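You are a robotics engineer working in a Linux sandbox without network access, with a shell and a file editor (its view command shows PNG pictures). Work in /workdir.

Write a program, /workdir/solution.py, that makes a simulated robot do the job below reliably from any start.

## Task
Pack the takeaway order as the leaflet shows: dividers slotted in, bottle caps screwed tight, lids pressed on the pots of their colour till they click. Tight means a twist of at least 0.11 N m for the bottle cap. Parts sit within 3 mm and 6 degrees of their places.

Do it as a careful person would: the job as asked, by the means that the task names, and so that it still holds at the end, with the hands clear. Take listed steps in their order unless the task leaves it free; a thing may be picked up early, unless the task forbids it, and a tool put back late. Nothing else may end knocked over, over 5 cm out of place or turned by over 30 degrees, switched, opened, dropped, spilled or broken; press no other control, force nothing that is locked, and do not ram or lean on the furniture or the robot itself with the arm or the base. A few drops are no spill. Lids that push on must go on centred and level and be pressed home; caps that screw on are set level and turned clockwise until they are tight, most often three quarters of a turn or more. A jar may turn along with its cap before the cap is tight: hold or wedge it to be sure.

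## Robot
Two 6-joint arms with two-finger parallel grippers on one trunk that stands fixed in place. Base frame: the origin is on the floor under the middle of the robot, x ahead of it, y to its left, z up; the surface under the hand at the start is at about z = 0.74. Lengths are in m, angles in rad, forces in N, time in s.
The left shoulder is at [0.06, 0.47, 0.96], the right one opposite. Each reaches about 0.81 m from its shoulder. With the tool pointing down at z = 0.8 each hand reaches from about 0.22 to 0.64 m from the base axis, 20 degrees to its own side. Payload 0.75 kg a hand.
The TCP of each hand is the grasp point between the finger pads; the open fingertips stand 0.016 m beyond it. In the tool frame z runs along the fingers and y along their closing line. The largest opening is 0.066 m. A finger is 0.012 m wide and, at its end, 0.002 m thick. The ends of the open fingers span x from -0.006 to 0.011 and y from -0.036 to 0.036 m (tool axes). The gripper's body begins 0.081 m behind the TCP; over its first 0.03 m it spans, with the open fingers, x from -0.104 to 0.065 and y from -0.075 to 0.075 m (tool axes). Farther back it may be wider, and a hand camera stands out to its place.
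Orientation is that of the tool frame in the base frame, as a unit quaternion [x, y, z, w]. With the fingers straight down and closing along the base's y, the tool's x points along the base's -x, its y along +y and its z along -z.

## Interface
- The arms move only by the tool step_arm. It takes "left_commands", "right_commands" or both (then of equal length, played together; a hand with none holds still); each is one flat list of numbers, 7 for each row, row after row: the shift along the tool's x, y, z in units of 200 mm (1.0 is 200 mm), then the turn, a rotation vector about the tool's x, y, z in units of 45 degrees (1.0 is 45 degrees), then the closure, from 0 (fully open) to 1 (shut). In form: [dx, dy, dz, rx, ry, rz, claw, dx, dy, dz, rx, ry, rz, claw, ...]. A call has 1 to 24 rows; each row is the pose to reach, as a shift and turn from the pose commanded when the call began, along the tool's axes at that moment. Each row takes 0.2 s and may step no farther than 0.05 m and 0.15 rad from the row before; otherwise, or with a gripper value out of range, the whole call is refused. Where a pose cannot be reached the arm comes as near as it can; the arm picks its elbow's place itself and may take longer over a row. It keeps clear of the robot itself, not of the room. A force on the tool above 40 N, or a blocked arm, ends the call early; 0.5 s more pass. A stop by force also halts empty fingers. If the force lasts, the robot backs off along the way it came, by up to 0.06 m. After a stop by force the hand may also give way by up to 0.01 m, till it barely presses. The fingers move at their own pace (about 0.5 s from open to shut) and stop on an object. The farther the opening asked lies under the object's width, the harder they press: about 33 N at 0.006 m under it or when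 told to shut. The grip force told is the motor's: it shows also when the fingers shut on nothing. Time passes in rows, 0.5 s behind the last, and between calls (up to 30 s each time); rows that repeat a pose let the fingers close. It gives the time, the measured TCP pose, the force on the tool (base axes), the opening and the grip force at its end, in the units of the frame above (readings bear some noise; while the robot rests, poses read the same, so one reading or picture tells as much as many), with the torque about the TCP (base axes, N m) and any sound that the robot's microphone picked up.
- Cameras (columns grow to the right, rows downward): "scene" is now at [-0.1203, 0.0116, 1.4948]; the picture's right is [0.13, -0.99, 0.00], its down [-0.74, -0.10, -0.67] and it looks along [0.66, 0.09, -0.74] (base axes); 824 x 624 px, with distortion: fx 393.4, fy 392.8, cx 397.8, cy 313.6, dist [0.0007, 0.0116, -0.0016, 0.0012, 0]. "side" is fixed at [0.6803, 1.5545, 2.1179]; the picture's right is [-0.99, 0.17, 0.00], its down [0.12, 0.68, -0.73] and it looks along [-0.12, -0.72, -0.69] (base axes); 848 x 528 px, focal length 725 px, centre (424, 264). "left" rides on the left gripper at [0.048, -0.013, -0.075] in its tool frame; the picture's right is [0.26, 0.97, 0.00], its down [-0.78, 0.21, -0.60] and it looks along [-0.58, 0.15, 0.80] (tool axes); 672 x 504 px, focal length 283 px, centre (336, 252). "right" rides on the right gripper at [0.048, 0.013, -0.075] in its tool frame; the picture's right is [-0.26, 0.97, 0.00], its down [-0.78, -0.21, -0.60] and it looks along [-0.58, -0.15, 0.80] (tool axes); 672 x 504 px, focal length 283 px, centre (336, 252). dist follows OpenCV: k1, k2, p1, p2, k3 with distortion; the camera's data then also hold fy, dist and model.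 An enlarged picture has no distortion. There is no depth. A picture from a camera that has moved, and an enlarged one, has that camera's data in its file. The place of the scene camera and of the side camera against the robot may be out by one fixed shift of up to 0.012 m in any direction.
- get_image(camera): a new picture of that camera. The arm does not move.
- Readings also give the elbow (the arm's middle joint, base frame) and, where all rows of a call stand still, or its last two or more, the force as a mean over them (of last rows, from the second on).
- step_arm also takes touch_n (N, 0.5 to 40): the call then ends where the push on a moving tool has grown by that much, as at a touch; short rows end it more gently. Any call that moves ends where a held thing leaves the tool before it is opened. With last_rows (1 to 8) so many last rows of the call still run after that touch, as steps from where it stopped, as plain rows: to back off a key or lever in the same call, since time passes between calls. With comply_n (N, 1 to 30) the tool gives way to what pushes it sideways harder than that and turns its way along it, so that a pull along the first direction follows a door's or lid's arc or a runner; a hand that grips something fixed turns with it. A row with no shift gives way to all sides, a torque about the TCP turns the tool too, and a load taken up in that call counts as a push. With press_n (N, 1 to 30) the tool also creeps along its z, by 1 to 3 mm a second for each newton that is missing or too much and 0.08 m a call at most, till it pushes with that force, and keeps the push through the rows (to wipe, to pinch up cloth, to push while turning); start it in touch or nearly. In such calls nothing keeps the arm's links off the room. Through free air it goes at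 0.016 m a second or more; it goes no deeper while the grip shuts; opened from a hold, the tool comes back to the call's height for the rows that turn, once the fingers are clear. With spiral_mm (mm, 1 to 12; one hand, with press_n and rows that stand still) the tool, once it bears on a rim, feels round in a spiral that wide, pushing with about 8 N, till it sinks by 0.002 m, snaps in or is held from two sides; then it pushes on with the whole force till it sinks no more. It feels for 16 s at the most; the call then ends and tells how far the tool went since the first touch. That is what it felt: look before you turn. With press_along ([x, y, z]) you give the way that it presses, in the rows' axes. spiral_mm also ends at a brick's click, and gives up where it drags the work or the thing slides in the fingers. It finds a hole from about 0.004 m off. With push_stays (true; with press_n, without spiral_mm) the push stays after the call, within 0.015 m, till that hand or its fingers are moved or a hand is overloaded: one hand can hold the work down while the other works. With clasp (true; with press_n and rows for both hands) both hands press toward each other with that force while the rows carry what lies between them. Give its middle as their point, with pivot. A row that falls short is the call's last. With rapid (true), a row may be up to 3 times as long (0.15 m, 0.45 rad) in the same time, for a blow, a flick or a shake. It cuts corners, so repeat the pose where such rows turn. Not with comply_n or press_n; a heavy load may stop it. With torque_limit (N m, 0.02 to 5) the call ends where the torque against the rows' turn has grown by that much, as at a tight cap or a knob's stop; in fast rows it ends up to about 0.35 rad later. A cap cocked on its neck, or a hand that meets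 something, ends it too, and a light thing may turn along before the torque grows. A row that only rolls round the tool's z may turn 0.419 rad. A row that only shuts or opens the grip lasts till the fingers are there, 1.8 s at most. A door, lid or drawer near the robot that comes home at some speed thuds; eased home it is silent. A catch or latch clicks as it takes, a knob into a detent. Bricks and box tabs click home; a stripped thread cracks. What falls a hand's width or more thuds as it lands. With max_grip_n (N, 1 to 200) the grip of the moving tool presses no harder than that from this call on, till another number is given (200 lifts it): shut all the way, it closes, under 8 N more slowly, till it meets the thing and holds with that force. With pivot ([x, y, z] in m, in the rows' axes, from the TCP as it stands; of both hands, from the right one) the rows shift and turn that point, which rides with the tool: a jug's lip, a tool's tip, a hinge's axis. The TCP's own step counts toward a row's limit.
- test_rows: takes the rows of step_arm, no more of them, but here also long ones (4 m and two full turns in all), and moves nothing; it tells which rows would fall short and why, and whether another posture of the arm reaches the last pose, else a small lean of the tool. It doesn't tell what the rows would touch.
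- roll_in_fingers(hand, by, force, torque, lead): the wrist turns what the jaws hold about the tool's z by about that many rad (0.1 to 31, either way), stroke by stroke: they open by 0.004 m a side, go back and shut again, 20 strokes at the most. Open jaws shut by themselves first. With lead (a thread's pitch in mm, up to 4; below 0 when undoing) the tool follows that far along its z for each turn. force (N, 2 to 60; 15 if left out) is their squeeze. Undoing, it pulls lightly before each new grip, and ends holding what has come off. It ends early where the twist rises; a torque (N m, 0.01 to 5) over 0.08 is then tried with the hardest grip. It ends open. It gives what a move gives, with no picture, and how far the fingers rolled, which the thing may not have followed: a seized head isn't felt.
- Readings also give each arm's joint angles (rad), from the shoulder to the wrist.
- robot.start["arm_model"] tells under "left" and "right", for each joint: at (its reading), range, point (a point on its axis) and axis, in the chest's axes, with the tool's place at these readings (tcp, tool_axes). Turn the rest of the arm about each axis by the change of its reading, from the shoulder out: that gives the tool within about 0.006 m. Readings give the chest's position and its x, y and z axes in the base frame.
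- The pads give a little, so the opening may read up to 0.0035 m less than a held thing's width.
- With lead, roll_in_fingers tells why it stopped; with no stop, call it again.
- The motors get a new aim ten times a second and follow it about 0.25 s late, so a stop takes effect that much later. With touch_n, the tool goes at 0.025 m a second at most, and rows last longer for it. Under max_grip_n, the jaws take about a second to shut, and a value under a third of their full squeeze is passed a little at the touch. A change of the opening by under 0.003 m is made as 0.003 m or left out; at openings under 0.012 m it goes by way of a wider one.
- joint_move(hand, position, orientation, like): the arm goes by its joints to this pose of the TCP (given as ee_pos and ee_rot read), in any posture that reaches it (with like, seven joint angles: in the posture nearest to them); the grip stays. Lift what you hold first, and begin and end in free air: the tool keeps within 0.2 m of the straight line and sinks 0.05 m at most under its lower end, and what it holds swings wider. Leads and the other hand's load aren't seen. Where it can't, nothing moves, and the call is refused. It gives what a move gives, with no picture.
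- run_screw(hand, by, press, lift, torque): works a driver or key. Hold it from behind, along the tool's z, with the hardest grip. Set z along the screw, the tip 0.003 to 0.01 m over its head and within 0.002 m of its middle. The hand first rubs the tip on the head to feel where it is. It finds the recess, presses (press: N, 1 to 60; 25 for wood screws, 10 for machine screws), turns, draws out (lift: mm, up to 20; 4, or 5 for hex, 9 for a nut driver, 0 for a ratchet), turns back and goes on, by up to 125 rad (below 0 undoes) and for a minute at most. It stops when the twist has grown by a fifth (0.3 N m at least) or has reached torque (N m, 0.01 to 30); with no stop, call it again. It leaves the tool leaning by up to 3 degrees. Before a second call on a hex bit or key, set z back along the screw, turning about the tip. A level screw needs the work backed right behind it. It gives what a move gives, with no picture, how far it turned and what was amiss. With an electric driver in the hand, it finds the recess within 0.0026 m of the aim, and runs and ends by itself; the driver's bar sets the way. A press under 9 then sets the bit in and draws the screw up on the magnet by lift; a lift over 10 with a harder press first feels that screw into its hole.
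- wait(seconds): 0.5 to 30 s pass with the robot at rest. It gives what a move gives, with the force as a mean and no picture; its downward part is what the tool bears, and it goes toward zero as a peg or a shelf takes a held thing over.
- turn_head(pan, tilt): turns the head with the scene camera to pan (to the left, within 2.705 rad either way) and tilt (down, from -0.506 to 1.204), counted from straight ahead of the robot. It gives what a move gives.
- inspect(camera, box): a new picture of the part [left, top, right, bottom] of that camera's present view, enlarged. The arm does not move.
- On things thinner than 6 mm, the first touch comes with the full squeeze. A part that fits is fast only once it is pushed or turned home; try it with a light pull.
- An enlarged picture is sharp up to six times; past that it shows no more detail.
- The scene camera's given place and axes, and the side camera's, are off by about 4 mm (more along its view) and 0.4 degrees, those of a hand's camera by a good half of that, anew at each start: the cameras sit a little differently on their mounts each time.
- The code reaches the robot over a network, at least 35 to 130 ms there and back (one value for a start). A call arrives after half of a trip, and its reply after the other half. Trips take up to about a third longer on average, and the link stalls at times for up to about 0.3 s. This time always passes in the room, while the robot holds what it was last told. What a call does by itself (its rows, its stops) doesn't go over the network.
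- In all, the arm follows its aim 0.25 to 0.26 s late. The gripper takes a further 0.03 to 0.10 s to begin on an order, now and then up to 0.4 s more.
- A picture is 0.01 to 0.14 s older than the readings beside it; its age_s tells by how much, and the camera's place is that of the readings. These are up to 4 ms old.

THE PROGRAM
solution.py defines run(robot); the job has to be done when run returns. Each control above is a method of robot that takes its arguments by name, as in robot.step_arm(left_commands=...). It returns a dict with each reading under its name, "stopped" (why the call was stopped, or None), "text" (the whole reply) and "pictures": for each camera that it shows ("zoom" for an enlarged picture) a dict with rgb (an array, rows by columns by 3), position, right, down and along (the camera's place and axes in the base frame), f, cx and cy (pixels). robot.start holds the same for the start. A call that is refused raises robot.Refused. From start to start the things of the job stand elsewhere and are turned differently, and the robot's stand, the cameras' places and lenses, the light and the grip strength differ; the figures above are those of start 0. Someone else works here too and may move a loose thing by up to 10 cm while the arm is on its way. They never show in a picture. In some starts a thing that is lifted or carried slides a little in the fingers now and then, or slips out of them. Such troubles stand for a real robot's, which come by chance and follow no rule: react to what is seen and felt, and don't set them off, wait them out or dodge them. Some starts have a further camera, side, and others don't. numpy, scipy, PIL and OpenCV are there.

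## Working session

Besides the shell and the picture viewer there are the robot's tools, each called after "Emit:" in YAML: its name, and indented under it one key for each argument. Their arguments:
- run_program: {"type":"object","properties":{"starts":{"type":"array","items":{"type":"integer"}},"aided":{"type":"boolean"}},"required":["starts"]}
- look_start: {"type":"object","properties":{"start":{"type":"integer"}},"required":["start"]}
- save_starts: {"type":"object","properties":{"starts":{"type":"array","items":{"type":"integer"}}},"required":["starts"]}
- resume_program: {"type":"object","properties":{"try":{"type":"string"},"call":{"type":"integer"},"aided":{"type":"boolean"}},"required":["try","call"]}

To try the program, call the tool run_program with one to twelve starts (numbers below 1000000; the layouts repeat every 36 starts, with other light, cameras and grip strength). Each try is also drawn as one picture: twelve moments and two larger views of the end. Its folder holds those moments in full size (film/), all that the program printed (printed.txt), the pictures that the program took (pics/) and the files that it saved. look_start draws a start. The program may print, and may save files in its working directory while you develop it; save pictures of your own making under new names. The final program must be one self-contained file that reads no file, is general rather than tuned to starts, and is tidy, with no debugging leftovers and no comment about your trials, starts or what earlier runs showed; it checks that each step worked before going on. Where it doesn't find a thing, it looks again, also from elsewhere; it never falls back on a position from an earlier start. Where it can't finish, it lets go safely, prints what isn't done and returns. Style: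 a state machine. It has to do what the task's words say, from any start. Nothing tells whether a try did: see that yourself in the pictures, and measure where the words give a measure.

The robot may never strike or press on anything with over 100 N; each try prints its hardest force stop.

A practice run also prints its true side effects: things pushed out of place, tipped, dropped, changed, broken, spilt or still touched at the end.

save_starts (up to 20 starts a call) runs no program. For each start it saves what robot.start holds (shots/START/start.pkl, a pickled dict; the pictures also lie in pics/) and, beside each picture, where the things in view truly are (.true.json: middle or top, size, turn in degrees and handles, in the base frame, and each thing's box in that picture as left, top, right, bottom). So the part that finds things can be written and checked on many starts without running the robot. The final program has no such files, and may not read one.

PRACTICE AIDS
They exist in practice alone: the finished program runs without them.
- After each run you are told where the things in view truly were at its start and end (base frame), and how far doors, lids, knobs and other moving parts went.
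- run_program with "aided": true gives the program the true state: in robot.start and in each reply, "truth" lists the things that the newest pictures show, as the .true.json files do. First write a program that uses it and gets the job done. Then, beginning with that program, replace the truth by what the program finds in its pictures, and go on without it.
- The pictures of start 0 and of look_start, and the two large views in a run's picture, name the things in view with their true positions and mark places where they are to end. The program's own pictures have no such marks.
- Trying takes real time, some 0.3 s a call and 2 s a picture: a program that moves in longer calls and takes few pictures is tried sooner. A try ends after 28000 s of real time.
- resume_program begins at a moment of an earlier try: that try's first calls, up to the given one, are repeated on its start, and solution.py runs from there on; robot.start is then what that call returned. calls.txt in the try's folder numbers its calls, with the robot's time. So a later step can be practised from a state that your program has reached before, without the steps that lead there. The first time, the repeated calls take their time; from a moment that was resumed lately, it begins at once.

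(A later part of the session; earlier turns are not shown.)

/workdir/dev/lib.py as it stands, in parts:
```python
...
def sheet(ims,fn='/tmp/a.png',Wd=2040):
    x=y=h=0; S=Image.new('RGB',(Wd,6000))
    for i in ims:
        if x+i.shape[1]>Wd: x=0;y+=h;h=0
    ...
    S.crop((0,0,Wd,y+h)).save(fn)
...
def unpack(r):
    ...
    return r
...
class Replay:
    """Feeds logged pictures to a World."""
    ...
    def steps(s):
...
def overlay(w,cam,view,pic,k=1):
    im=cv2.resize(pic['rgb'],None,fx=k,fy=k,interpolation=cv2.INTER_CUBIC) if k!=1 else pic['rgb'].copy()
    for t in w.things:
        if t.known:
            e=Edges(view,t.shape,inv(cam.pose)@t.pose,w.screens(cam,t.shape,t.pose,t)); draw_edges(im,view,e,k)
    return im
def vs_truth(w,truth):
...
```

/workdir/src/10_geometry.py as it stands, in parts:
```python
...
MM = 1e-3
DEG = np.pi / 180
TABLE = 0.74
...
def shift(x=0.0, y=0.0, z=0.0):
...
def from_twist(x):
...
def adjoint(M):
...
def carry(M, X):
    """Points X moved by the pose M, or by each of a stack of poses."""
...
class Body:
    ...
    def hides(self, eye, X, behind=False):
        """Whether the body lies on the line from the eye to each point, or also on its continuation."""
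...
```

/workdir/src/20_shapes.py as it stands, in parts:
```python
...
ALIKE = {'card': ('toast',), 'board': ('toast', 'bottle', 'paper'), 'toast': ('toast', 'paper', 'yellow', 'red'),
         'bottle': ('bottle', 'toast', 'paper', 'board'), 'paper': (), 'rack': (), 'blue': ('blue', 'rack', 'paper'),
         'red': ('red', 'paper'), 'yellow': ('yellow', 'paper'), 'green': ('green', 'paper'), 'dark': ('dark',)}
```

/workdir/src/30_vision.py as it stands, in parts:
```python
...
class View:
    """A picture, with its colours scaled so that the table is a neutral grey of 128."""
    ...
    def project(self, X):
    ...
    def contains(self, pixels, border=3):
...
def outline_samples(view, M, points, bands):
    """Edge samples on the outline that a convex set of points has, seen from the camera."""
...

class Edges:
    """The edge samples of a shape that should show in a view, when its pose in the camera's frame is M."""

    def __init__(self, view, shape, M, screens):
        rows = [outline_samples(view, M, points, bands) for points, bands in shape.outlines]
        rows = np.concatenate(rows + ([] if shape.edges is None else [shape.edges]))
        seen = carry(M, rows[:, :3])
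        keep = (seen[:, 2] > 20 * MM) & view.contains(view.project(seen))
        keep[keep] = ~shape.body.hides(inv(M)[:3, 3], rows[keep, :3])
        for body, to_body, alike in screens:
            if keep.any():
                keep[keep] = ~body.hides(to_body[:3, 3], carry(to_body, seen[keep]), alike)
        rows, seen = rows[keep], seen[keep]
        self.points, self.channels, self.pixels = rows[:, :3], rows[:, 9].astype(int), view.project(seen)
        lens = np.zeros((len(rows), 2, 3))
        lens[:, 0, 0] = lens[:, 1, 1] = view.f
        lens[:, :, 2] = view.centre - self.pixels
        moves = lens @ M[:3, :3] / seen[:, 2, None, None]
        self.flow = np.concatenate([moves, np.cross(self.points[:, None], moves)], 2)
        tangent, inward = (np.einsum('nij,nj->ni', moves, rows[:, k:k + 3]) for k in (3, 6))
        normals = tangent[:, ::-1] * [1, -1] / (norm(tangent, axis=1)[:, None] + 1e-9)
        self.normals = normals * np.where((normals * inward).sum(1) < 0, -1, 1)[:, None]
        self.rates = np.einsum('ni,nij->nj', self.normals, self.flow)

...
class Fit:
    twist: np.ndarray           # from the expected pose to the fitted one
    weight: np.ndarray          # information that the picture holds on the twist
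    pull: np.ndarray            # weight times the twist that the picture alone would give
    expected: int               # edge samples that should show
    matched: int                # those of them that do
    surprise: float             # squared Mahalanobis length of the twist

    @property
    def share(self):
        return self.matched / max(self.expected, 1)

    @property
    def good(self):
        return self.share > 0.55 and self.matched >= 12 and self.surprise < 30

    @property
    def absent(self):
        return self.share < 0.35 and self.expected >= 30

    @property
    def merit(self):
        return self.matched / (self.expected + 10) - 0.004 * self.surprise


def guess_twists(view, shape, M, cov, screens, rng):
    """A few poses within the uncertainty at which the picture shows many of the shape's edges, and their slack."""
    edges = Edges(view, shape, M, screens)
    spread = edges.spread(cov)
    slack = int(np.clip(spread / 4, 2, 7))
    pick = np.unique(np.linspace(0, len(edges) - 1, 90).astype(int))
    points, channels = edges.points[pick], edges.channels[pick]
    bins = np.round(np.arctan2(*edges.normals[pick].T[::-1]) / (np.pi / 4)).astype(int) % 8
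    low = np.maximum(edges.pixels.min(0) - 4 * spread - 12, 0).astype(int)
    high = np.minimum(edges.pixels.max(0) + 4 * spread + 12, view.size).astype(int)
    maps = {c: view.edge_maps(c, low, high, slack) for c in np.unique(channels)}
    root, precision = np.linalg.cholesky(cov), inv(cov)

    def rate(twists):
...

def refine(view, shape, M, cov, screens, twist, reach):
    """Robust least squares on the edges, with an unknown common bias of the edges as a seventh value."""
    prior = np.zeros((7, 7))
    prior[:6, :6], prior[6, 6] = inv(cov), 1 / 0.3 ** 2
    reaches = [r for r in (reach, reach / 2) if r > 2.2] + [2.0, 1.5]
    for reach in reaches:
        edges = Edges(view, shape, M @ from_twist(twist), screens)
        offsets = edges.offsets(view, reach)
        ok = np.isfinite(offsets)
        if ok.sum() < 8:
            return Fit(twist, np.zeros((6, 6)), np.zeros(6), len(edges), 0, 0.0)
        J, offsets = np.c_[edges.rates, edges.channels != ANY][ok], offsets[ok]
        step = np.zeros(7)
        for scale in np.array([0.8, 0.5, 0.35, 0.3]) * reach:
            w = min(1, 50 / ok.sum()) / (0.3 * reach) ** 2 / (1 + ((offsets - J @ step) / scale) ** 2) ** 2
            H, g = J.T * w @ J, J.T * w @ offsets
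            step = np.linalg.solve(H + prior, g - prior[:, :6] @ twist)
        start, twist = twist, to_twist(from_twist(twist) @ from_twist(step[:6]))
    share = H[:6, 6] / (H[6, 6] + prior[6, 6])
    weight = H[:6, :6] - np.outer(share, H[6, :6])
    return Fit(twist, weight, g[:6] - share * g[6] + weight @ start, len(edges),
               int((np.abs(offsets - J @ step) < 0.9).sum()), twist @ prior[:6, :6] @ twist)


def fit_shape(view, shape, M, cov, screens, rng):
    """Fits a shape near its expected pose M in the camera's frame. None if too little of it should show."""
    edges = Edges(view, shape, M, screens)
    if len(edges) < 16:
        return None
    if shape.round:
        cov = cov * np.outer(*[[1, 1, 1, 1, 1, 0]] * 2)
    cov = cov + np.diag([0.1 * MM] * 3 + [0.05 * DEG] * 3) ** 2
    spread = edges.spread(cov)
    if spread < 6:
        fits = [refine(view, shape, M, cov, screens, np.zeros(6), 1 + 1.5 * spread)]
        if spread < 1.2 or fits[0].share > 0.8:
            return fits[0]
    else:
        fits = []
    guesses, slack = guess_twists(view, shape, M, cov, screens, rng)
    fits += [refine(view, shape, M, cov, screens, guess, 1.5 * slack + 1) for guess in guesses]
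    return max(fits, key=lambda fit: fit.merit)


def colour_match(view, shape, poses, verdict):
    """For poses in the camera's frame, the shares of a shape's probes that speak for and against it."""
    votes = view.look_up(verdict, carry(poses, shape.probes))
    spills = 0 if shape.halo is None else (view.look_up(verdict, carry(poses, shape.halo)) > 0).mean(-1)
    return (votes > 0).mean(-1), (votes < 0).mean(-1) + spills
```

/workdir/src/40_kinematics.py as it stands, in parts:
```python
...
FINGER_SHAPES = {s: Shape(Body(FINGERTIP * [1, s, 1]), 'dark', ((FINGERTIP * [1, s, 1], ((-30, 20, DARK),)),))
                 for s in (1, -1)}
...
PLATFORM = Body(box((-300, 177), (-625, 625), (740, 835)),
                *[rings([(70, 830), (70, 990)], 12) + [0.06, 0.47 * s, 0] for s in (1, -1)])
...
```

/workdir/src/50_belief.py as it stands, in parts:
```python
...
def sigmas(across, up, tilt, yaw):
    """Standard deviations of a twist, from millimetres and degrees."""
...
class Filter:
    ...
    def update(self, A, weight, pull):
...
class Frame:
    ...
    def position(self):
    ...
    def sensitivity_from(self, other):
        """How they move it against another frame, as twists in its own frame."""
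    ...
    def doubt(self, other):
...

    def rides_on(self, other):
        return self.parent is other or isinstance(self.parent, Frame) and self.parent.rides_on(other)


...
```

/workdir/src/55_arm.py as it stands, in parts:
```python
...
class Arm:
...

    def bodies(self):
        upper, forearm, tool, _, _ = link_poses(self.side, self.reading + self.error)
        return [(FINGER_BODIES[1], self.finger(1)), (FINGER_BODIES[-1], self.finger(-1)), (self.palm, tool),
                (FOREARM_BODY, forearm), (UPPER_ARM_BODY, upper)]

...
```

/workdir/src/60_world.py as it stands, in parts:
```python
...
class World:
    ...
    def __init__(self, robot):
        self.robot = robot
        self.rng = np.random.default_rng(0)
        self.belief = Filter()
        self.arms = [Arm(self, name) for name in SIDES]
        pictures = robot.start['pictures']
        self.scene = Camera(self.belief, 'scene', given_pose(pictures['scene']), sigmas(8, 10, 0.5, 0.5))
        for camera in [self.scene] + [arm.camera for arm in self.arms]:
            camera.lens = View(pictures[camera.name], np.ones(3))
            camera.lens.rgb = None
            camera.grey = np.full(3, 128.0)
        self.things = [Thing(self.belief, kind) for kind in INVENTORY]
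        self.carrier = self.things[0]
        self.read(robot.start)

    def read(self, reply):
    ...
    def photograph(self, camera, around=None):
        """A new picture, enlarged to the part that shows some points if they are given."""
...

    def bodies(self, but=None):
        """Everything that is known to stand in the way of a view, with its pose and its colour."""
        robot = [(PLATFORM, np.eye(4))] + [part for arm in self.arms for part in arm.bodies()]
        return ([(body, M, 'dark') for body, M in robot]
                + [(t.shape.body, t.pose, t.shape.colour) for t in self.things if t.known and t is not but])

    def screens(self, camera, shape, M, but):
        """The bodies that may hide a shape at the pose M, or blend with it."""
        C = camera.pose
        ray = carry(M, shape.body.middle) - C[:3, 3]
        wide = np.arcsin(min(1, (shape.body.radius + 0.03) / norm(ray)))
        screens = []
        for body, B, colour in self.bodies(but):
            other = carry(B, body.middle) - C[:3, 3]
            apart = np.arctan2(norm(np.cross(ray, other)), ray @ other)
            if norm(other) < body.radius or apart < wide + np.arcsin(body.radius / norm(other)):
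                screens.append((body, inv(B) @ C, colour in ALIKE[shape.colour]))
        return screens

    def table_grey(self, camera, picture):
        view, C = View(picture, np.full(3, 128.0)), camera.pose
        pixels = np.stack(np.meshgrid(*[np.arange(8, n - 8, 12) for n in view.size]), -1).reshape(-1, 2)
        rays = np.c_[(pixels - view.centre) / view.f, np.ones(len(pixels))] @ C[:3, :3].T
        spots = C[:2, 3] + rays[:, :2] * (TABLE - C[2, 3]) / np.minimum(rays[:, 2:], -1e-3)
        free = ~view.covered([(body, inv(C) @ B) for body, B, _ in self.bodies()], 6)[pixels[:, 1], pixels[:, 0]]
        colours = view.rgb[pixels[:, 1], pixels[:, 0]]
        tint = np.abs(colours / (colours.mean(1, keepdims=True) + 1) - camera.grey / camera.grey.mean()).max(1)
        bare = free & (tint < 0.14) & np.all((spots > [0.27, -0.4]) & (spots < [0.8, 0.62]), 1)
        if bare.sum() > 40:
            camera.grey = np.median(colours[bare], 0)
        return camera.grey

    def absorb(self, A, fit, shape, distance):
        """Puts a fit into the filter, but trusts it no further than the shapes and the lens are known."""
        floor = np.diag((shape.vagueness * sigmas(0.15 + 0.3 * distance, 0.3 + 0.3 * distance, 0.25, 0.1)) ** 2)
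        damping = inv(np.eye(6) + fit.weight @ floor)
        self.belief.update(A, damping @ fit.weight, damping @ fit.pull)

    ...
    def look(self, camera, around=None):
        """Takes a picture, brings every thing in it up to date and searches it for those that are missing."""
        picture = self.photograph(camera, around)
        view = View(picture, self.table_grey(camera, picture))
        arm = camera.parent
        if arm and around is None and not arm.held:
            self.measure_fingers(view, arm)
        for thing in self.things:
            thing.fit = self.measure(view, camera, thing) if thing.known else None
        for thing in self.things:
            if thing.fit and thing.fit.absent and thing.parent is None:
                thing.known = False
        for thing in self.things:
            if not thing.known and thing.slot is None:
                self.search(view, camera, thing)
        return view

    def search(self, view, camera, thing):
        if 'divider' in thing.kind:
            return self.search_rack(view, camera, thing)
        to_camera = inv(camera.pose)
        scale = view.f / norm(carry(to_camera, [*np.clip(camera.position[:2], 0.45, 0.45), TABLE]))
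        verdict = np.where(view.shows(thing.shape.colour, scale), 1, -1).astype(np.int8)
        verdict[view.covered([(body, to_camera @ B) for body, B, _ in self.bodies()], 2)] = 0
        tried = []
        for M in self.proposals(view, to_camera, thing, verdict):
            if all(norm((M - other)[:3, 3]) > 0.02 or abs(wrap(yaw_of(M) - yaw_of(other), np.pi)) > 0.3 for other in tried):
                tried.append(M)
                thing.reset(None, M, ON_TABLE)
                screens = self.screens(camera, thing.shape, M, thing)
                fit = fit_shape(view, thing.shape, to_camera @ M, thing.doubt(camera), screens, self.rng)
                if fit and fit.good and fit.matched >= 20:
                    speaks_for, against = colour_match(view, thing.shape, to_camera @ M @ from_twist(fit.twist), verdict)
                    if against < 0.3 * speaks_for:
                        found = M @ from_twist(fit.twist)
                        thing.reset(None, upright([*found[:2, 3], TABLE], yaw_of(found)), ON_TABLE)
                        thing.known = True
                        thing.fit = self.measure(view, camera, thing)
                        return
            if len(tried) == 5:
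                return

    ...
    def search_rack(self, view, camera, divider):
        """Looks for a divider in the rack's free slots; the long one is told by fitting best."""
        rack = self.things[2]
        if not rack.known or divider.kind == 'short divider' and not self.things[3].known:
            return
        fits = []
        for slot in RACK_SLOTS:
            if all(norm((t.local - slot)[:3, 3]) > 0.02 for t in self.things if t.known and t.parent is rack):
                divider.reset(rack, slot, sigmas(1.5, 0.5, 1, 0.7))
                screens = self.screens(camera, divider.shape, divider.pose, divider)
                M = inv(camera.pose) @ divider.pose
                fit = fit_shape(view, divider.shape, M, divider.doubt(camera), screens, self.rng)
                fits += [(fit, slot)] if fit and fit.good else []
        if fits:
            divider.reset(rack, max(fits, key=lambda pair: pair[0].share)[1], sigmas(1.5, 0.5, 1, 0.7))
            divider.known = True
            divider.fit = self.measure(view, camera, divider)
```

```bash
cd /workdir && python3 - <<'E'
p='src/30_vision.py'; s=open(p).read()
a=s.index('class Edges:'); b=s.index('        lens = np.zeros((len(rows), 2, 3))')
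s=s[:a]+'''def visible_samples(view, shape, M, screens):
    """The edge samples of a shape that should show in a view, when its pose in the camera's frame is M."""
    rows = [outline_samples(view, M, points, bands) for points, bands in shape.outlines]
    rows = np.concatenate(rows + ([] if shape.edges is None else [shape.edges]))
    seen = carry(M, rows[:, :3])
    keep = (seen[:, 2] > 20 * MM) & view.contains(view.project(seen))
    keep[keep] = ~shape.body.hides(inv(M)[:3, 3], rows[keep, :3])
    for body, to_body, alike, neighbour in screens:
        if keep.any():
            to_body = to_body if neighbour is None else neighbour @ inv(M)
            keep[keep] = ~body.hides(to_body[:3, 3], carry(to_body, seen[keep]), alike)
    return rows[keep]


class Edges:
    """The edge samples of a rigid group of shapes, each given with its place in the group and its screens."""

    def __init__(self, view, group, M):
        rows = []
        for shape, place, screens in group:
            own = visible_samples(view, shape, M @ place, screens)
            R = place[:3, :3].T
            rows.append(np.c_[carry(place, own[:, :3]), own[:, 3:6] @ R, own[:, 6:9] @ R, own[:, 9]])
        rows = np.concatenate(rows)
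        seen = carry(M, rows[:, :3])
        self.points, self.channels, self.pixels = rows[:, :3], rows[:, 9].astype(int), view.project(seen)
'''+s[b:]
s=s.replace('def guess_twists(view, shape, M, cov, screens, rng):','def guess_twists(view, edges, M, cov, rng):').replace('''    edges = Edges(view, shape, M, screens)
    spread = edges.spread(cov)
    slack =''','''    spread = edges.spread(cov)
    slack =''').replace("len(edges) - 1, 90)","len(edges) - 1, 150)")
s=s.replace('def refine(view, shape, M, cov, screens, twist, reach):','def refine(view, group, M, cov, twist, reach):').replace('Edges(view, shape, M @ from_twist(twist), screens)','Edges(view, group, M @ from_twist(twist))')
a=s.index('def fit_shape('); b=s.index('def colour_match')
s=s[:a]+'''def fit_group(view, group, M, cov, rng):
    """Fits a group near its expected pose M in the camera's frame. None if too little of it should show."""
    edges = Edges(view, group, M)
    if len(edges) < 16:
        return None
    if len(group) == 1 and group[0][0].round:
        cov = cov * np.outer(*[[1, 1, 1, 1, 1, 0]] * 2)
    cov = cov + np.diag([0.1 * MM] * 3 + [0.05 * DEG] * 3) ** 2
    spread = edges.spread(cov)
    fits = [refine(view, group, M, cov, np.zeros(6), min(1 + 1.5 * spread, 8))]
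    if spread > 1.2 and fits[0].share < (0.8 if spread < 6 else 0.92):
        guesses, slack = guess_twists(view, edges, M, cov, rng)
        fits += [refine(view, group, M, cov, guess, 1.5 * slack + 1) for guess in guesses]
    return max(fits, key=lambda fit: fit.merit)


'''+s[b:]
open(p,'w').write(s)

p='src/60_world.py'; s=open(p).read()
a=s.index('    def bodies(self'); b=s.index('    def table_grey')
s=s[:a]+'''    def bodies(self, but=None):
        """Everything that is known to stand in the way of a view: body, pose, colour and the arm that moves it."""
        bodies = [(PLATFORM, np.eye(4), 'dark', None)]
        bodies += [(body, M, 'dark', arm) for arm in self.arms for body, M in arm.bodies()]
        return bodies + [(t.shape.body, t.pose, t.shape.colour, t.carried_by) for t in self.things
                         if t.known and t is not but]

    def member(self, camera, thing, anchor, bodies):
        """A thing as a member of a group, with the bodies that may hide it or blend with it."""
        C, M, shape = camera.pose, thing.pose, thing.shape
        ray = carry(M, shape.body.middle) - C[:3, 3]
        wide = np.arcsin(min(1, (shape.body.radius + 0.03) / norm(ray)))
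        screens = []
        for body, B, colour, arm in bodies:
            other = carry(B, body.middle) - C[:3, 3]
            apart = np.arccos(np.clip(ray @ other / norm(ray) / norm(other), -1, 1))
            near = norm(other) < body.radius or apart < wide + np.arcsin(body.radius / norm(other))
            if near and not (body is shape.body and np.allclose(B, M)):
                moves_along = anchor is not thing and arm is None
                screens.append((body, inv(B) @ C, colour in ALIKE[shape.colour], inv(B) @ M if moves_along else None))
        return shape, inv(anchor.pose) @ M, screens

    def fit(self, view, camera, thing):
        group = [self.member(camera, thing, thing, self.bodies())]
        return fit_group(view, group, inv(camera.pose) @ thing.pose, thing.doubt(camera), self.rng)

'''+s[b:]
s=s.replace("for body, B, _ in self.bodies()","for body, B, *_ in self.bodies()")
a=s.index('    def absorb('); b=s.index('    def search(self')
s=s[:a]+'''    def absorb(self, A, fit, floor):
        """Puts a fit into the filter, but trusts it no further than the standard deviations of the floor."""
        damping = inv(np.eye(6) + fit.weight * floor ** 2)
        self.belief.update(A, damping @ fit.weight, damping @ fit.pull)

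    def measure(self, view, camera, thing):
        """Fits a thing near where it is expected. The fit counts only if most of its edges show."""
        fit = self.fit(view, camera, thing)
        if fit and fit.good:
            blur = 0.3 * norm(thing.position - camera.position)
            floor = thing.shape.vagueness * sigmas(0.15 + blur, 0.3 + blur, 0.25, 0.1)
            self.absorb(thing.sensitivity_from(camera), fit, floor)
        return fit

    def measure_fingers(self, view, arm):
        for s, shape in FINGER_SHAPES.items():
            M = inv(arm.camera.local) @ shift(y=s * arm.opening / 2)
            A = np.zeros((6, len(self.belief.cov)))
            A[:, arm.camera.span] = -adjoint(inv(M))
            fit = fit_group(view, [(shape, np.eye(4), [])], M, A @ self.belief.cov @ A.T, self.rng)
            if fit and fit.good:
                self.absorb(A, fit, sigmas(0.15, 0.2, 0.15, 0.15))

    def lock(self, view, camera, things):
        """Roughly finds a camera's pose from all standing things at once, so that no single one misleads it."""
        anchor, bodies = things[0], self.bodies()
        group = [self.member(camera, thing, anchor, bodies) for thing in things]
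        M, cov = inv(camera.pose) @ anchor.pose, anchor.doubt(camera)
        edges = Edges(view, group, M)
        if len(edges) > 30 and edges.spread(cov) > 2.5:
            fit = fit_group(view, group, M, cov, self.rng)
            if fit.share < 0.4:
                return False
            self.absorb(anchor.sensitivity_from(camera), fit, sigmas(1.5, 1.5, 0.4, 0.4))
        return True

    def look(self, camera, around=None):
        """Takes a picture, brings every thing in it up to date and searches it for those that are missing."""
        picture = self.photograph(camera, around)
        view = View(picture, self.table_grey(camera, picture))
        arm = camera.parent
        if arm and around is None and not arm.held:
            self.measure_fingers(view, arm)
        for thing in self.things:
            thing.fit = None
        known = [t for t in self.things if t.known and t is not self.leaflet]
        standing = [t for t in known if not t.carried_by]
        if arm and standing and not self.lock(view, camera, standing):
            return view
        for thing in known:
            thing.fit = self.measure(view, camera, thing)
        for thing in known:
            if thing.fit and thing.fit.absent and thing.parent is None:
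                thing.known = False
        for thing in self.things:
            if not thing.known and thing.slot is None:
                self.search(view, camera, thing)
        return view

'''+s[b:]
s=s.replace('''                screens = self.screens(camera, thing.shape, M, thing)
                fit = fit_shape(view, thing.shape, to_camera @ M, thing.doubt(camera), screens, self.rng)
''','''                fit = self.fit(view, camera, thing)
''').replace('''                        thing.fit = self.measure(view, camera, thing)
                        return''','''                        thing.fit = None if thing is self.leaflet else self.measure(view, camera, thing)
                        return''').replace('''                screens = self.screens(camera, divider.shape, divider.pose, divider)
                M = inv(camera.pose) @ divider.pose
                fit = fit_shape(view, divider.shape, M, divider.doubt(camera), screens, self.rng)
''','''                fit = self.fit(view, camera, divider)
''').replace("        self.carrier = self.things[0]\n","        self.carrier, self.leaflet, self.rack = self.things[:3]\n").replace('''        rack = self.things[2]
''','''        rack = self.rack
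''').replace("def bodies(self, but=None):","def bodies(self):").replace('''t.carried_by) for t in self.things
                         if t.known and t is not but]''','''t.carried_by) for t in self.things if t.known]''')
s=s.replace("carry(to_camera, [*np.clip(camera.position[:2], 0.45, 0.45), TABLE]))","carry(to_camera, [0.45, camera.position[1], TABLE]))")
open(p,'w').write(s)
p='src/50_belief.py'; s=open(p).read()
s=s.replace('''    def rides_on(self, other):
        return self.parent is other or isinstance(self.parent, Frame) and self.parent.rides_on(other)
''','''    @property
    def carried_by(self):
        return self.parent.carried_by if isinstance(self.parent, Frame) else self.parent
''')
open(p,'w').write(s)
p='dev/lib.py'; s=open(p).read()
s=s.replace("e=Edges(view,t.shape,inv(cam.pose)@t.pose,w.screens(cam,t.shape,t.pose,t))","e=Edges(view,[w.member(cam,t,t,w.bodies())],inv(cam.pose)@t.pose)")
open(p,'w').write(s)
E
cat > /tmp/t1.py <<'E'
exec(open('/workdir/dev/lib.py').read())
for run in sys.argv[1:]:
  R=Replay(run); w=R.w; ims=[]
  for cam,around in R.steps():
    t0=time.time()
    if R.i==3 and len(R.L)>30: p=R.pic; R.pic=unpack(R.L[6][2])["pictures"]["zoom"]; w.look(cam,1); R.pic=p
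    v=w.look(cam,around)
    print(R.i,cam.name,'%.1fs'%(time.time()-t0),' '.join('%s:%d/%d%s'%(t.kind[:3]+t.kind[-1],t.fit.matched,t.fit.expected,'' if t.fit.good else '!') for t in w.things if t.fit and t.fit.share<.65),[t.kind for t in w.things if not t.known],end=' | ')
    ims.append(overlay(w,cam,v,R.pic))
  print('\n',' '.join('%s:%s'%(k[:3]+k[-1],None if d is None else '%.1f,%.1f'%tuple(d[:2])) for k,d in vs_truth(w,R.start['truth'])))
sheet(ims[4:])
E
python3 /tmp/t1.py 006_start0 006_start1 006_start2 006_start3
```

```text
3 scene 2.9s  ['long divider', 'short divider', 'short divider', 'green pot', 'toast'] | 4 scene 0.5s  ['long divider', 'short divider', 'short divider', 'toast'] | 5 scene 0.2s  ['long divider', 'short divider', 'short divider'] | 6 scene 0.3s  ['long divider', 'short divider', 'short divider'] | 7 left 0.2s  ['long divider', 'short divider', 'short divider'] | 8 left 0.1s  ['long divider', 'short divider', 'short divider'] | 13 left 0.1s  ['long divider', 'short divider', 'short divider'] | 18 left 0.1s  ['long divider', 'short divider', 'short divider'] | 23 left 0.1s  ['long divider', 'short divider', 'short divider'] | 25 right 0.8s rack:47/75 bote:50/100! bote:48/80 ['long divider', 'short divider', 'short divider'] | 26 right 0.2s  ['long divider', 'short divider', 'short divider'] | 31 right 0.5s rack:10/30! ['rack', 'long divider', 'short divider', 'short divider'] | 36 right 0.2s  ['rack', 'long divider', 'short divider', 'short divider'] | 41 right 0.7s  [] | 
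 carr:4.9,-3.8 lonr:1.5,-6.7 shor:1.5,-2.4 shor:1.4,-2.9 bote:8.2,-4.7 bote:6.7,-4.7 bote:7.9,-2.5 redt:-0.1,-6.1 yelt:4.8,-2.2 gret:6.5,-5.0 toat:8.4,-3.6 toat:9.6,-1.7 capp:7.2,-1.1 capp:7.0,-3.4 capp:10.4,-2.9 redd:4.3,-5.8
3 scene 2.7s  ['green lid', 'toast'] | 4 scene 0.4s  [] | 5 scene 0.1s  [] | 6 scene 0.1s  [] | 7 left 0.9s gred:14/24 [] | 8 left 0.2s  [] | 13 left 0.4s  [] | 18 left 0.3s  [] | 23 left 0.8s lonr:19/58! gred:0/18! [] | 25 right 0.9s  [] | 26 right 1.3s lonr:14/49! shor:0/19! [] | 31 right 0.4s  [] | 36 right 0.3s  [] | 41 right 0.5s  [] | 
 carr:28.0,30.7 lonr:-40.6,19.4 shor:44.5,-8.2 shor:4.5,-14.2 bote:13.6,-1.9 bote:13.3,-1.2 bote:12.1,-1.5 redt:15.8,-3.8 yelt:17.0,-4.3 gret:15.1,-4.2 toat:12.7,-2.1 toat:11.4,-3.1 capp:11.7,-2.3 capp:11.7,-2.5 capp:11.6,-1.8 redd:16.3,-4.7
3 scene 2.7s  ['long divider', 'short divider', 'short divider', 'cap'] | 4 scene 0.4s  ['long divider', 'short divider', 'short divider'] | 5 scene 0.1s  ['long divider', 'short divider', 'short divider'] | 6 scene 0.2s  ['long divider', 'short divider', 'short divider'] | 7 left 0.8s rack:10/20! redd:14/24 ['long divider', 'short divider', 'short divider'] | 8 left 0.2s  ['long divider', 'short divider', 'short divider'] | 13 left 0.5s  ['long divider', 'short divider', 'short divider'] | 18 left 0.1s  ['long divider', 'short divider', 'short divider'] | 23 left 0.4s rack:31/69! ['long divider', 'short divider', 'short divider'] | 25 right 0.9s  ['long divider', 'short divider', 'short divider'] | 26 right 0.2s  ['long divider', 'short divider', 'short divider'] | 31 right 0.4s rack:0/19! ['long divider', 'short divider', 'short divider'] | 36 right 0.1s  ['long divider', 'short divider', 'short divider'] | 41 right 0.6s rack:42/71 ['long divider', 'short divider', 'short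 divider'] | 
 carr:4.2,1.0 lonr:None shor:None shor:None bote:2.9,1.0 bote:3.3,0.9 bote:3.3,0.6 redt:5.0,0.1 yelt:4.7,1.2 gret:5.4,0.9 toat:3.3,1.6 toat:3.3,1.1 capp:2.8,1.9 capp:2.7,1.6 capp:2.7,1.6 redd:4.9,0.3
3 scene 2.9s  ['carrier', 'cap'] | 4 scene 0.3s  ['cap'] | 5 scene 0.2s  [] | 6 scene 0.1s  [] | 7 left 0.9s lonr:26/43 gred:12/19 [] | 8 left 0.2s  [] | 13 left 0.4s  [] | 18 left 0.2s  [] | 23 left 0.4s redd:17/27 [] | 25 right 0.9s bote:41/84! [] | 26 right 0.2s toat:21/46! [] | 31 right 0.5s  [] | 36 right 0.1s  [] | 41 right 0.6s  [] | 
 carr:5.2,-2.7 lonr:3.1,-1.4 shor:2.6,-0.7 shor:2.4,-1.5 bote:7.7,-2.4 bote:9.1,-1.9 bote:7.3,-1.4 redt:1.7,-3.1 yelt:3.4,-3.6 gret:0.5,-2.2 toat:7.8,-0.2 toat:8.7,-3.1 capp:6.6,-1.9 capp:4.8,-1.9 capp:9.6,0.7 redd:2.3,-2.3
```

```bash
cd /workdir && cat > /tmp/t5.py <<'E'
exec(open('/workdir/dev/lib.py').read())
ims=[]
for run,idx in (('006_start1',(25,26,23)),('006_start2',(3,31)),('006_start0',(3,31))):
  R=Replay(run); w=R.w
  for cam,around in R.steps():
    if R.i==3 and len(R.L)>30: p=R.pic; R.pic=unpack(R.L[6][2])["pictures"]["zoom"]; w.look(cam,1); R.pic=p
    kn=[t.known for t in w.things]
    v=w.look(cam,around)
    if R.i in idx: ims.append(overlay(w,cam,v,R.pic)[:,:672][-504:])
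sheet(ims)
E
python3 /tmp/t5.py
```

```text
(no output)
```

View /tmp/a.png

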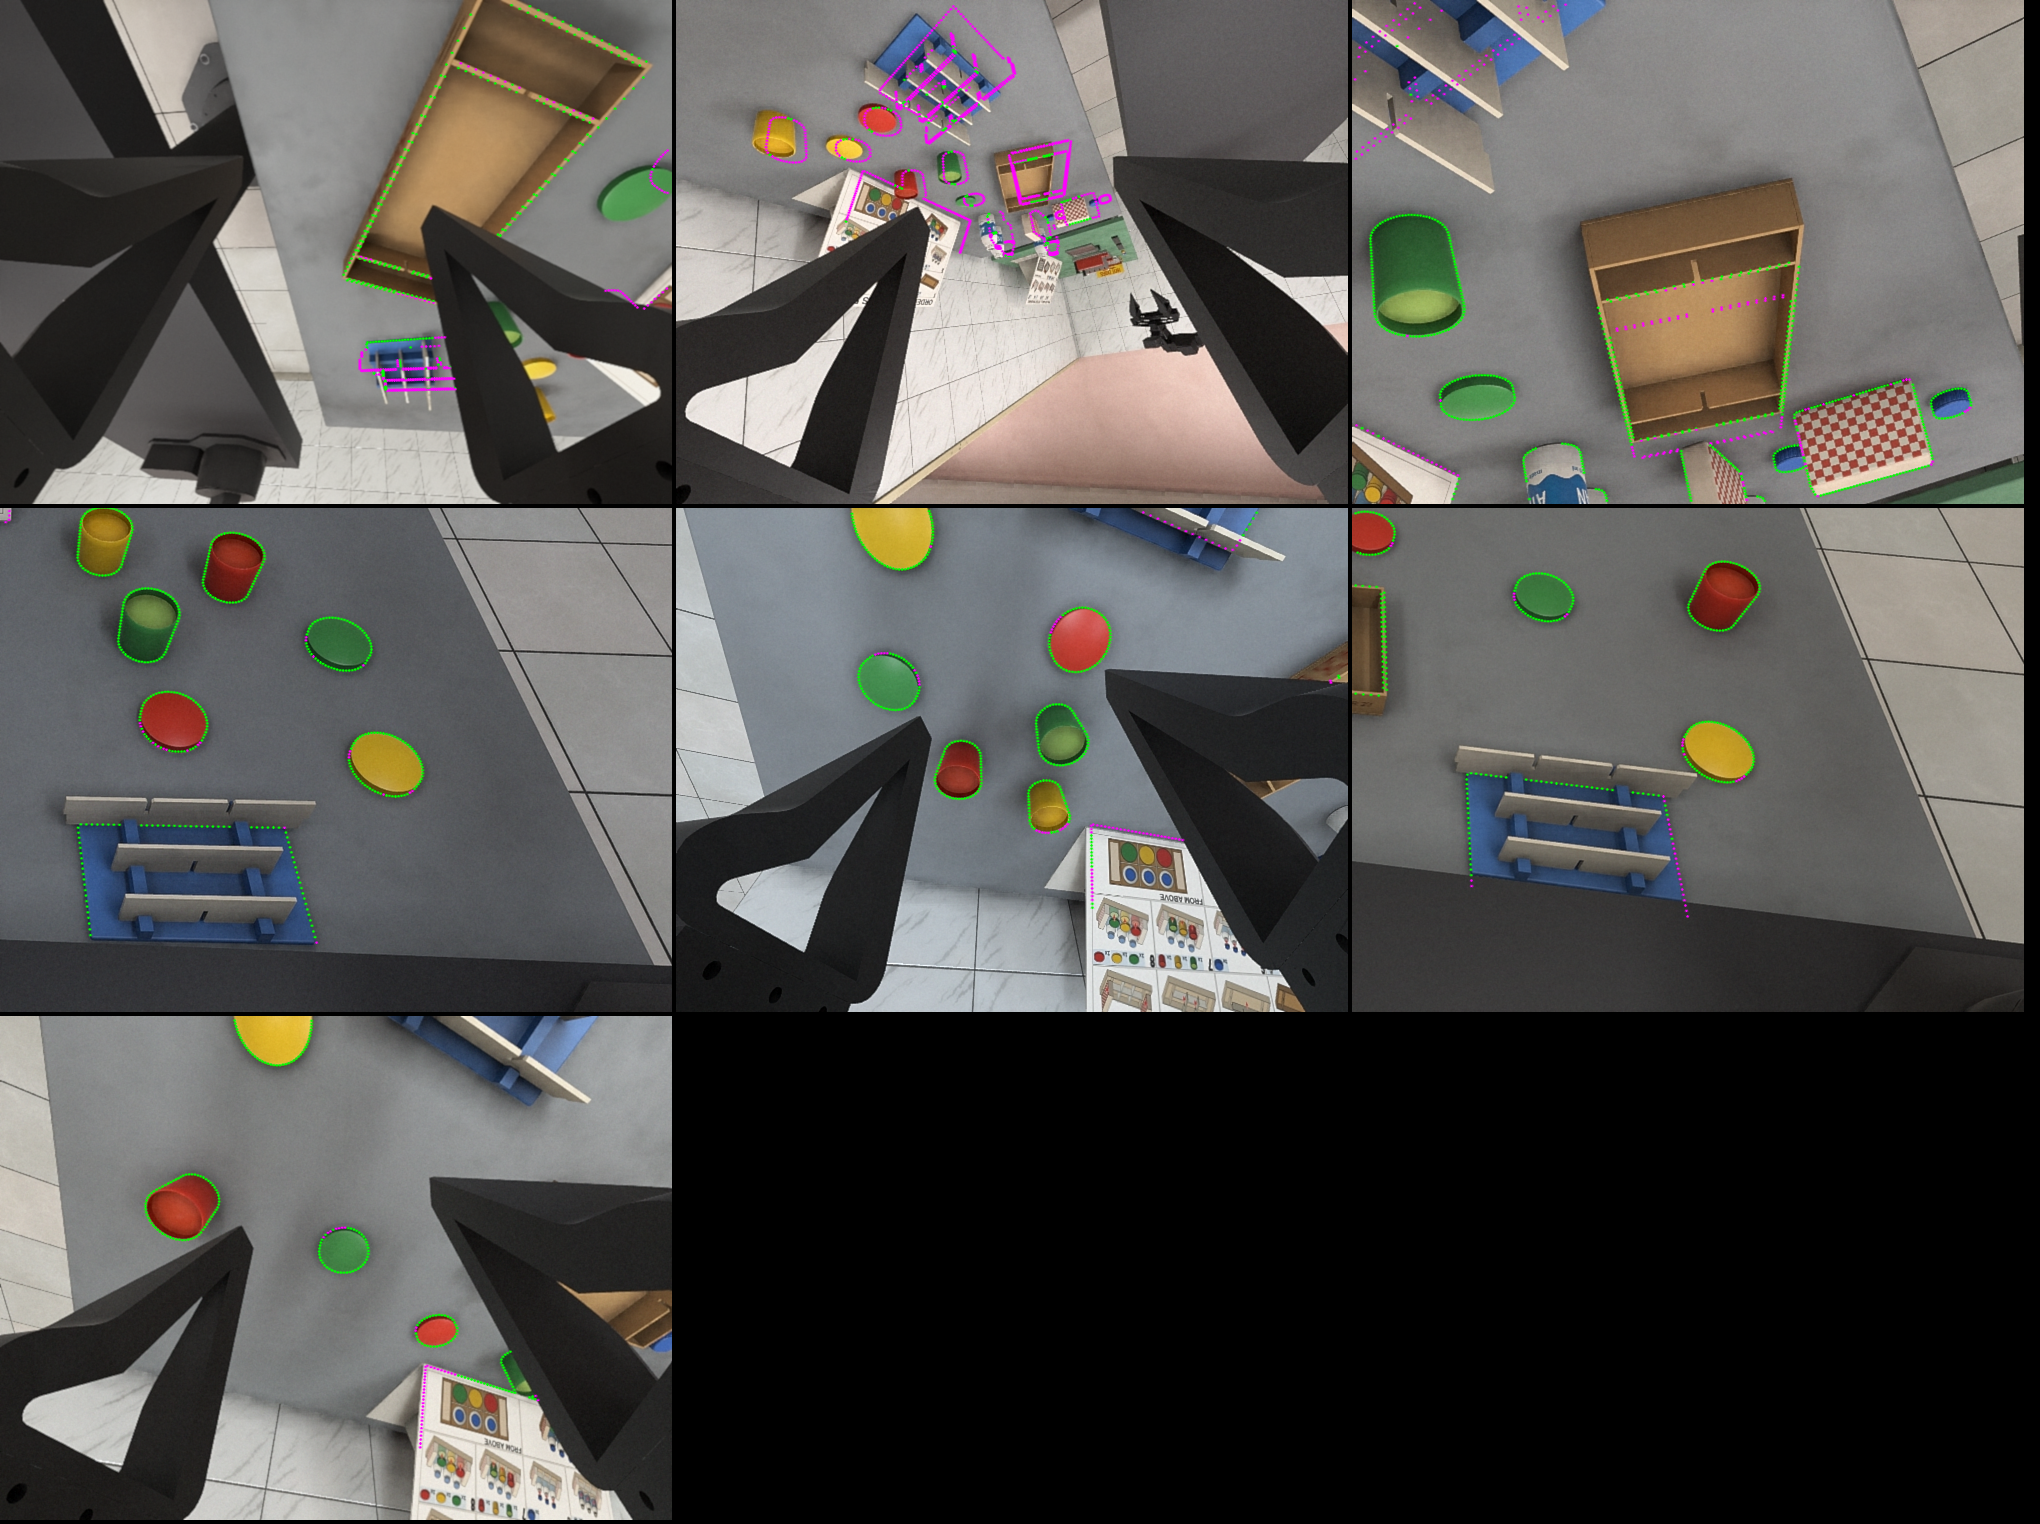

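```bash
cd /workdir && cat > /tmp/t5.py <<'E'
exec(open('/workdir/dev/lib.py').read())
ims=[]
_ref=refine
def refine(view,group,M,cov,twist,reach):
    f=_ref(view,group,M,cov,twist,reach)
    if len(group)>1: print('  lock',R.i,'spread %.1f'%Edges(view,group,M).spread(cov),'from',(twist*1000).round(0),'to',(f.twist*1000).round(0),f.matched,f.expected,'%.1f'%f.surprise)
    return f
for run,idx in (('006_start1',(13,18,23)),):
  R=Replay(run); w=R.w
  for cam,around in R.steps():
    if R.i==3 and len(R.L)>30: p=R.pic; R.pic=unpack(R.L[6][2])["pictures"]["zoom"]; w.look(cam,1); R.pic=p
    if R.i in idx: ims.append(overlay(w,cam,View(R.pic,cam.grey),R.pic))
    v=w.look(cam,around)
    print(R.i,(w.arms[0].bias.value/DEG).round(2),(w.arms[0].drift.value/DEG).round(2),(np.sqrt(np.diag(w.belief.cov)[:6])/DEG).round(2))
    if R.i>=23: break
sheet(ims)
E
python3 /tmp/t5.py
```

```text
3 [0. 0. 0. 0. 0. 0.] [0. 0. 0. 0. 0. 0.] [1.5 2.  2.  2.5 2.5 3.5]
4 [0. 0. 0. 0. 0. 0.] [0. 0. 0. 0. 0. 0.] [1.5 2.  2.  2.5 2.5 3.5]
5 [0. 0. 0. 0. 0. 0.] [0. 0. 0. 0. 0. 0.] [1.5 2.  2.  2.5 2.5 3.5]
6 [0. 0. 0. 0. 0. 0.] [0. 0. 0. 0. 0. 0.] [1.5 2.  2.  2.5 2.5 3.5]
  lock 7 spread 36.3 from [0. 0. 0. 0. 0. 0.] to [ 10.  -6. -12.   1. -21.  22.] 525 1297 3.1
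  lock 7 spread 36.3 from [ 17.  -2. -13.   9. -11.  18.] to [ 19.   3.  -7.  -4. -30.  29.] 951 1288 4.7
7 [ 3.07  2.98 -2.    0.54 -0.19  1.8 ] [ 0.03  0.07 -0.05  0.01 -0.    0.01] [0.54 0.63 0.51 0.33 0.45 0.64]
8 [ 3.15  3.09 -2.02  0.57 -0.26  1.85] [ 0.03  0.07 -0.05  0.01 -0.    0.01] [0.53 0.61 0.49 0.32 0.43 0.62]
  lock 13 spread 9.0 from [0. 0. 0. 0. 0. 0.] to [  4.   2.  -5.   7. -12.  -7.] 144 618 3.6
  lock 13 spread 9.0 from [ 3.  5. -4. 10. -7. -6.] to [  3.   2.  -5.   7. -11.  -7.] 141 618 3.4
  lock 13 spread 9.0 from [  1.   1.  -4.   2. -10. -12.] to [  4.   2.  -5.   7. -13.  -7.] 146 617 3.8
  lock 13 spread 9.0 from [ 5.  2. -3.  7. -7. -3.] to [  4.   2.  -5.   7. -12.  -7.] 144 619 3.6
13 [ 3.15  3.08 -2.01  0.58 -0.27  1.87] [ 0.01  0.02 -0.01  0.   -0.    0.  ] [0.52 0.61 0.48 0.32 0.43 0.61]
  lock 18 spread 10.2 from [0. 0. 0. 0. 0. 0.] to [-0.  2. -8.  4. -5. -6.] 50 480 4.6
  lock 18 spread 10.2 from [-7.  1. -7.  0. -0. -9.] to [ -7.   0.  -8.   2.   1. -11.] 66 481 9.2
  lock 18 spread 10.2 from [-6.  3. -0. -4.  4. -9.] to [-7.  1. -6. -2.  2. -9.] 69 477 6.9
  lock 18 spread 10.2 from [-13.  -1.  -0.  -3.  14.  -6.] to [-14.  -1.  -4. -10.   9. -11.] 85 464 14.8
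18 [ 3.15  3.06 -2.    0.56 -0.3   1.9 ] [ 0.01  0.01 -0.01  0.   -0.    0.  ] [0.52 0.61 0.48 0.31 0.42 0.6 ]
  lock 23 spread 9.8 from [0. 0. 0. 0. 0. 0.] to [ -2. -10.  -4.  -6.  -2.   3.] 229 564 10.5
  lock 23 spread 9.8 from [-23.  11.  -0.   1.  12. -24.] to [-23.  12.  -2.  -0.  14. -26.] 313 703 35.2
  lock 23 spread 9.8 from [-20.  13.  -3.  10.  10. -21.] to [-23.  12.  -2.   0.  13. -26.] 310 703 35.1
  lock 23 spread 9.8 from [ -3.  -9.   6. -20.  14.   8.] to [ -3. -12.   4. -21.   2.   1.] 208 537 6.7
23 [ 3.84  1.84 -1.26  0.64 -0.01  3.04] [ 0.07 -0.24  0.17 -0.03  0.47  0.05] [0.3  0.33 0.35 0.25 0.32 0.43]
```

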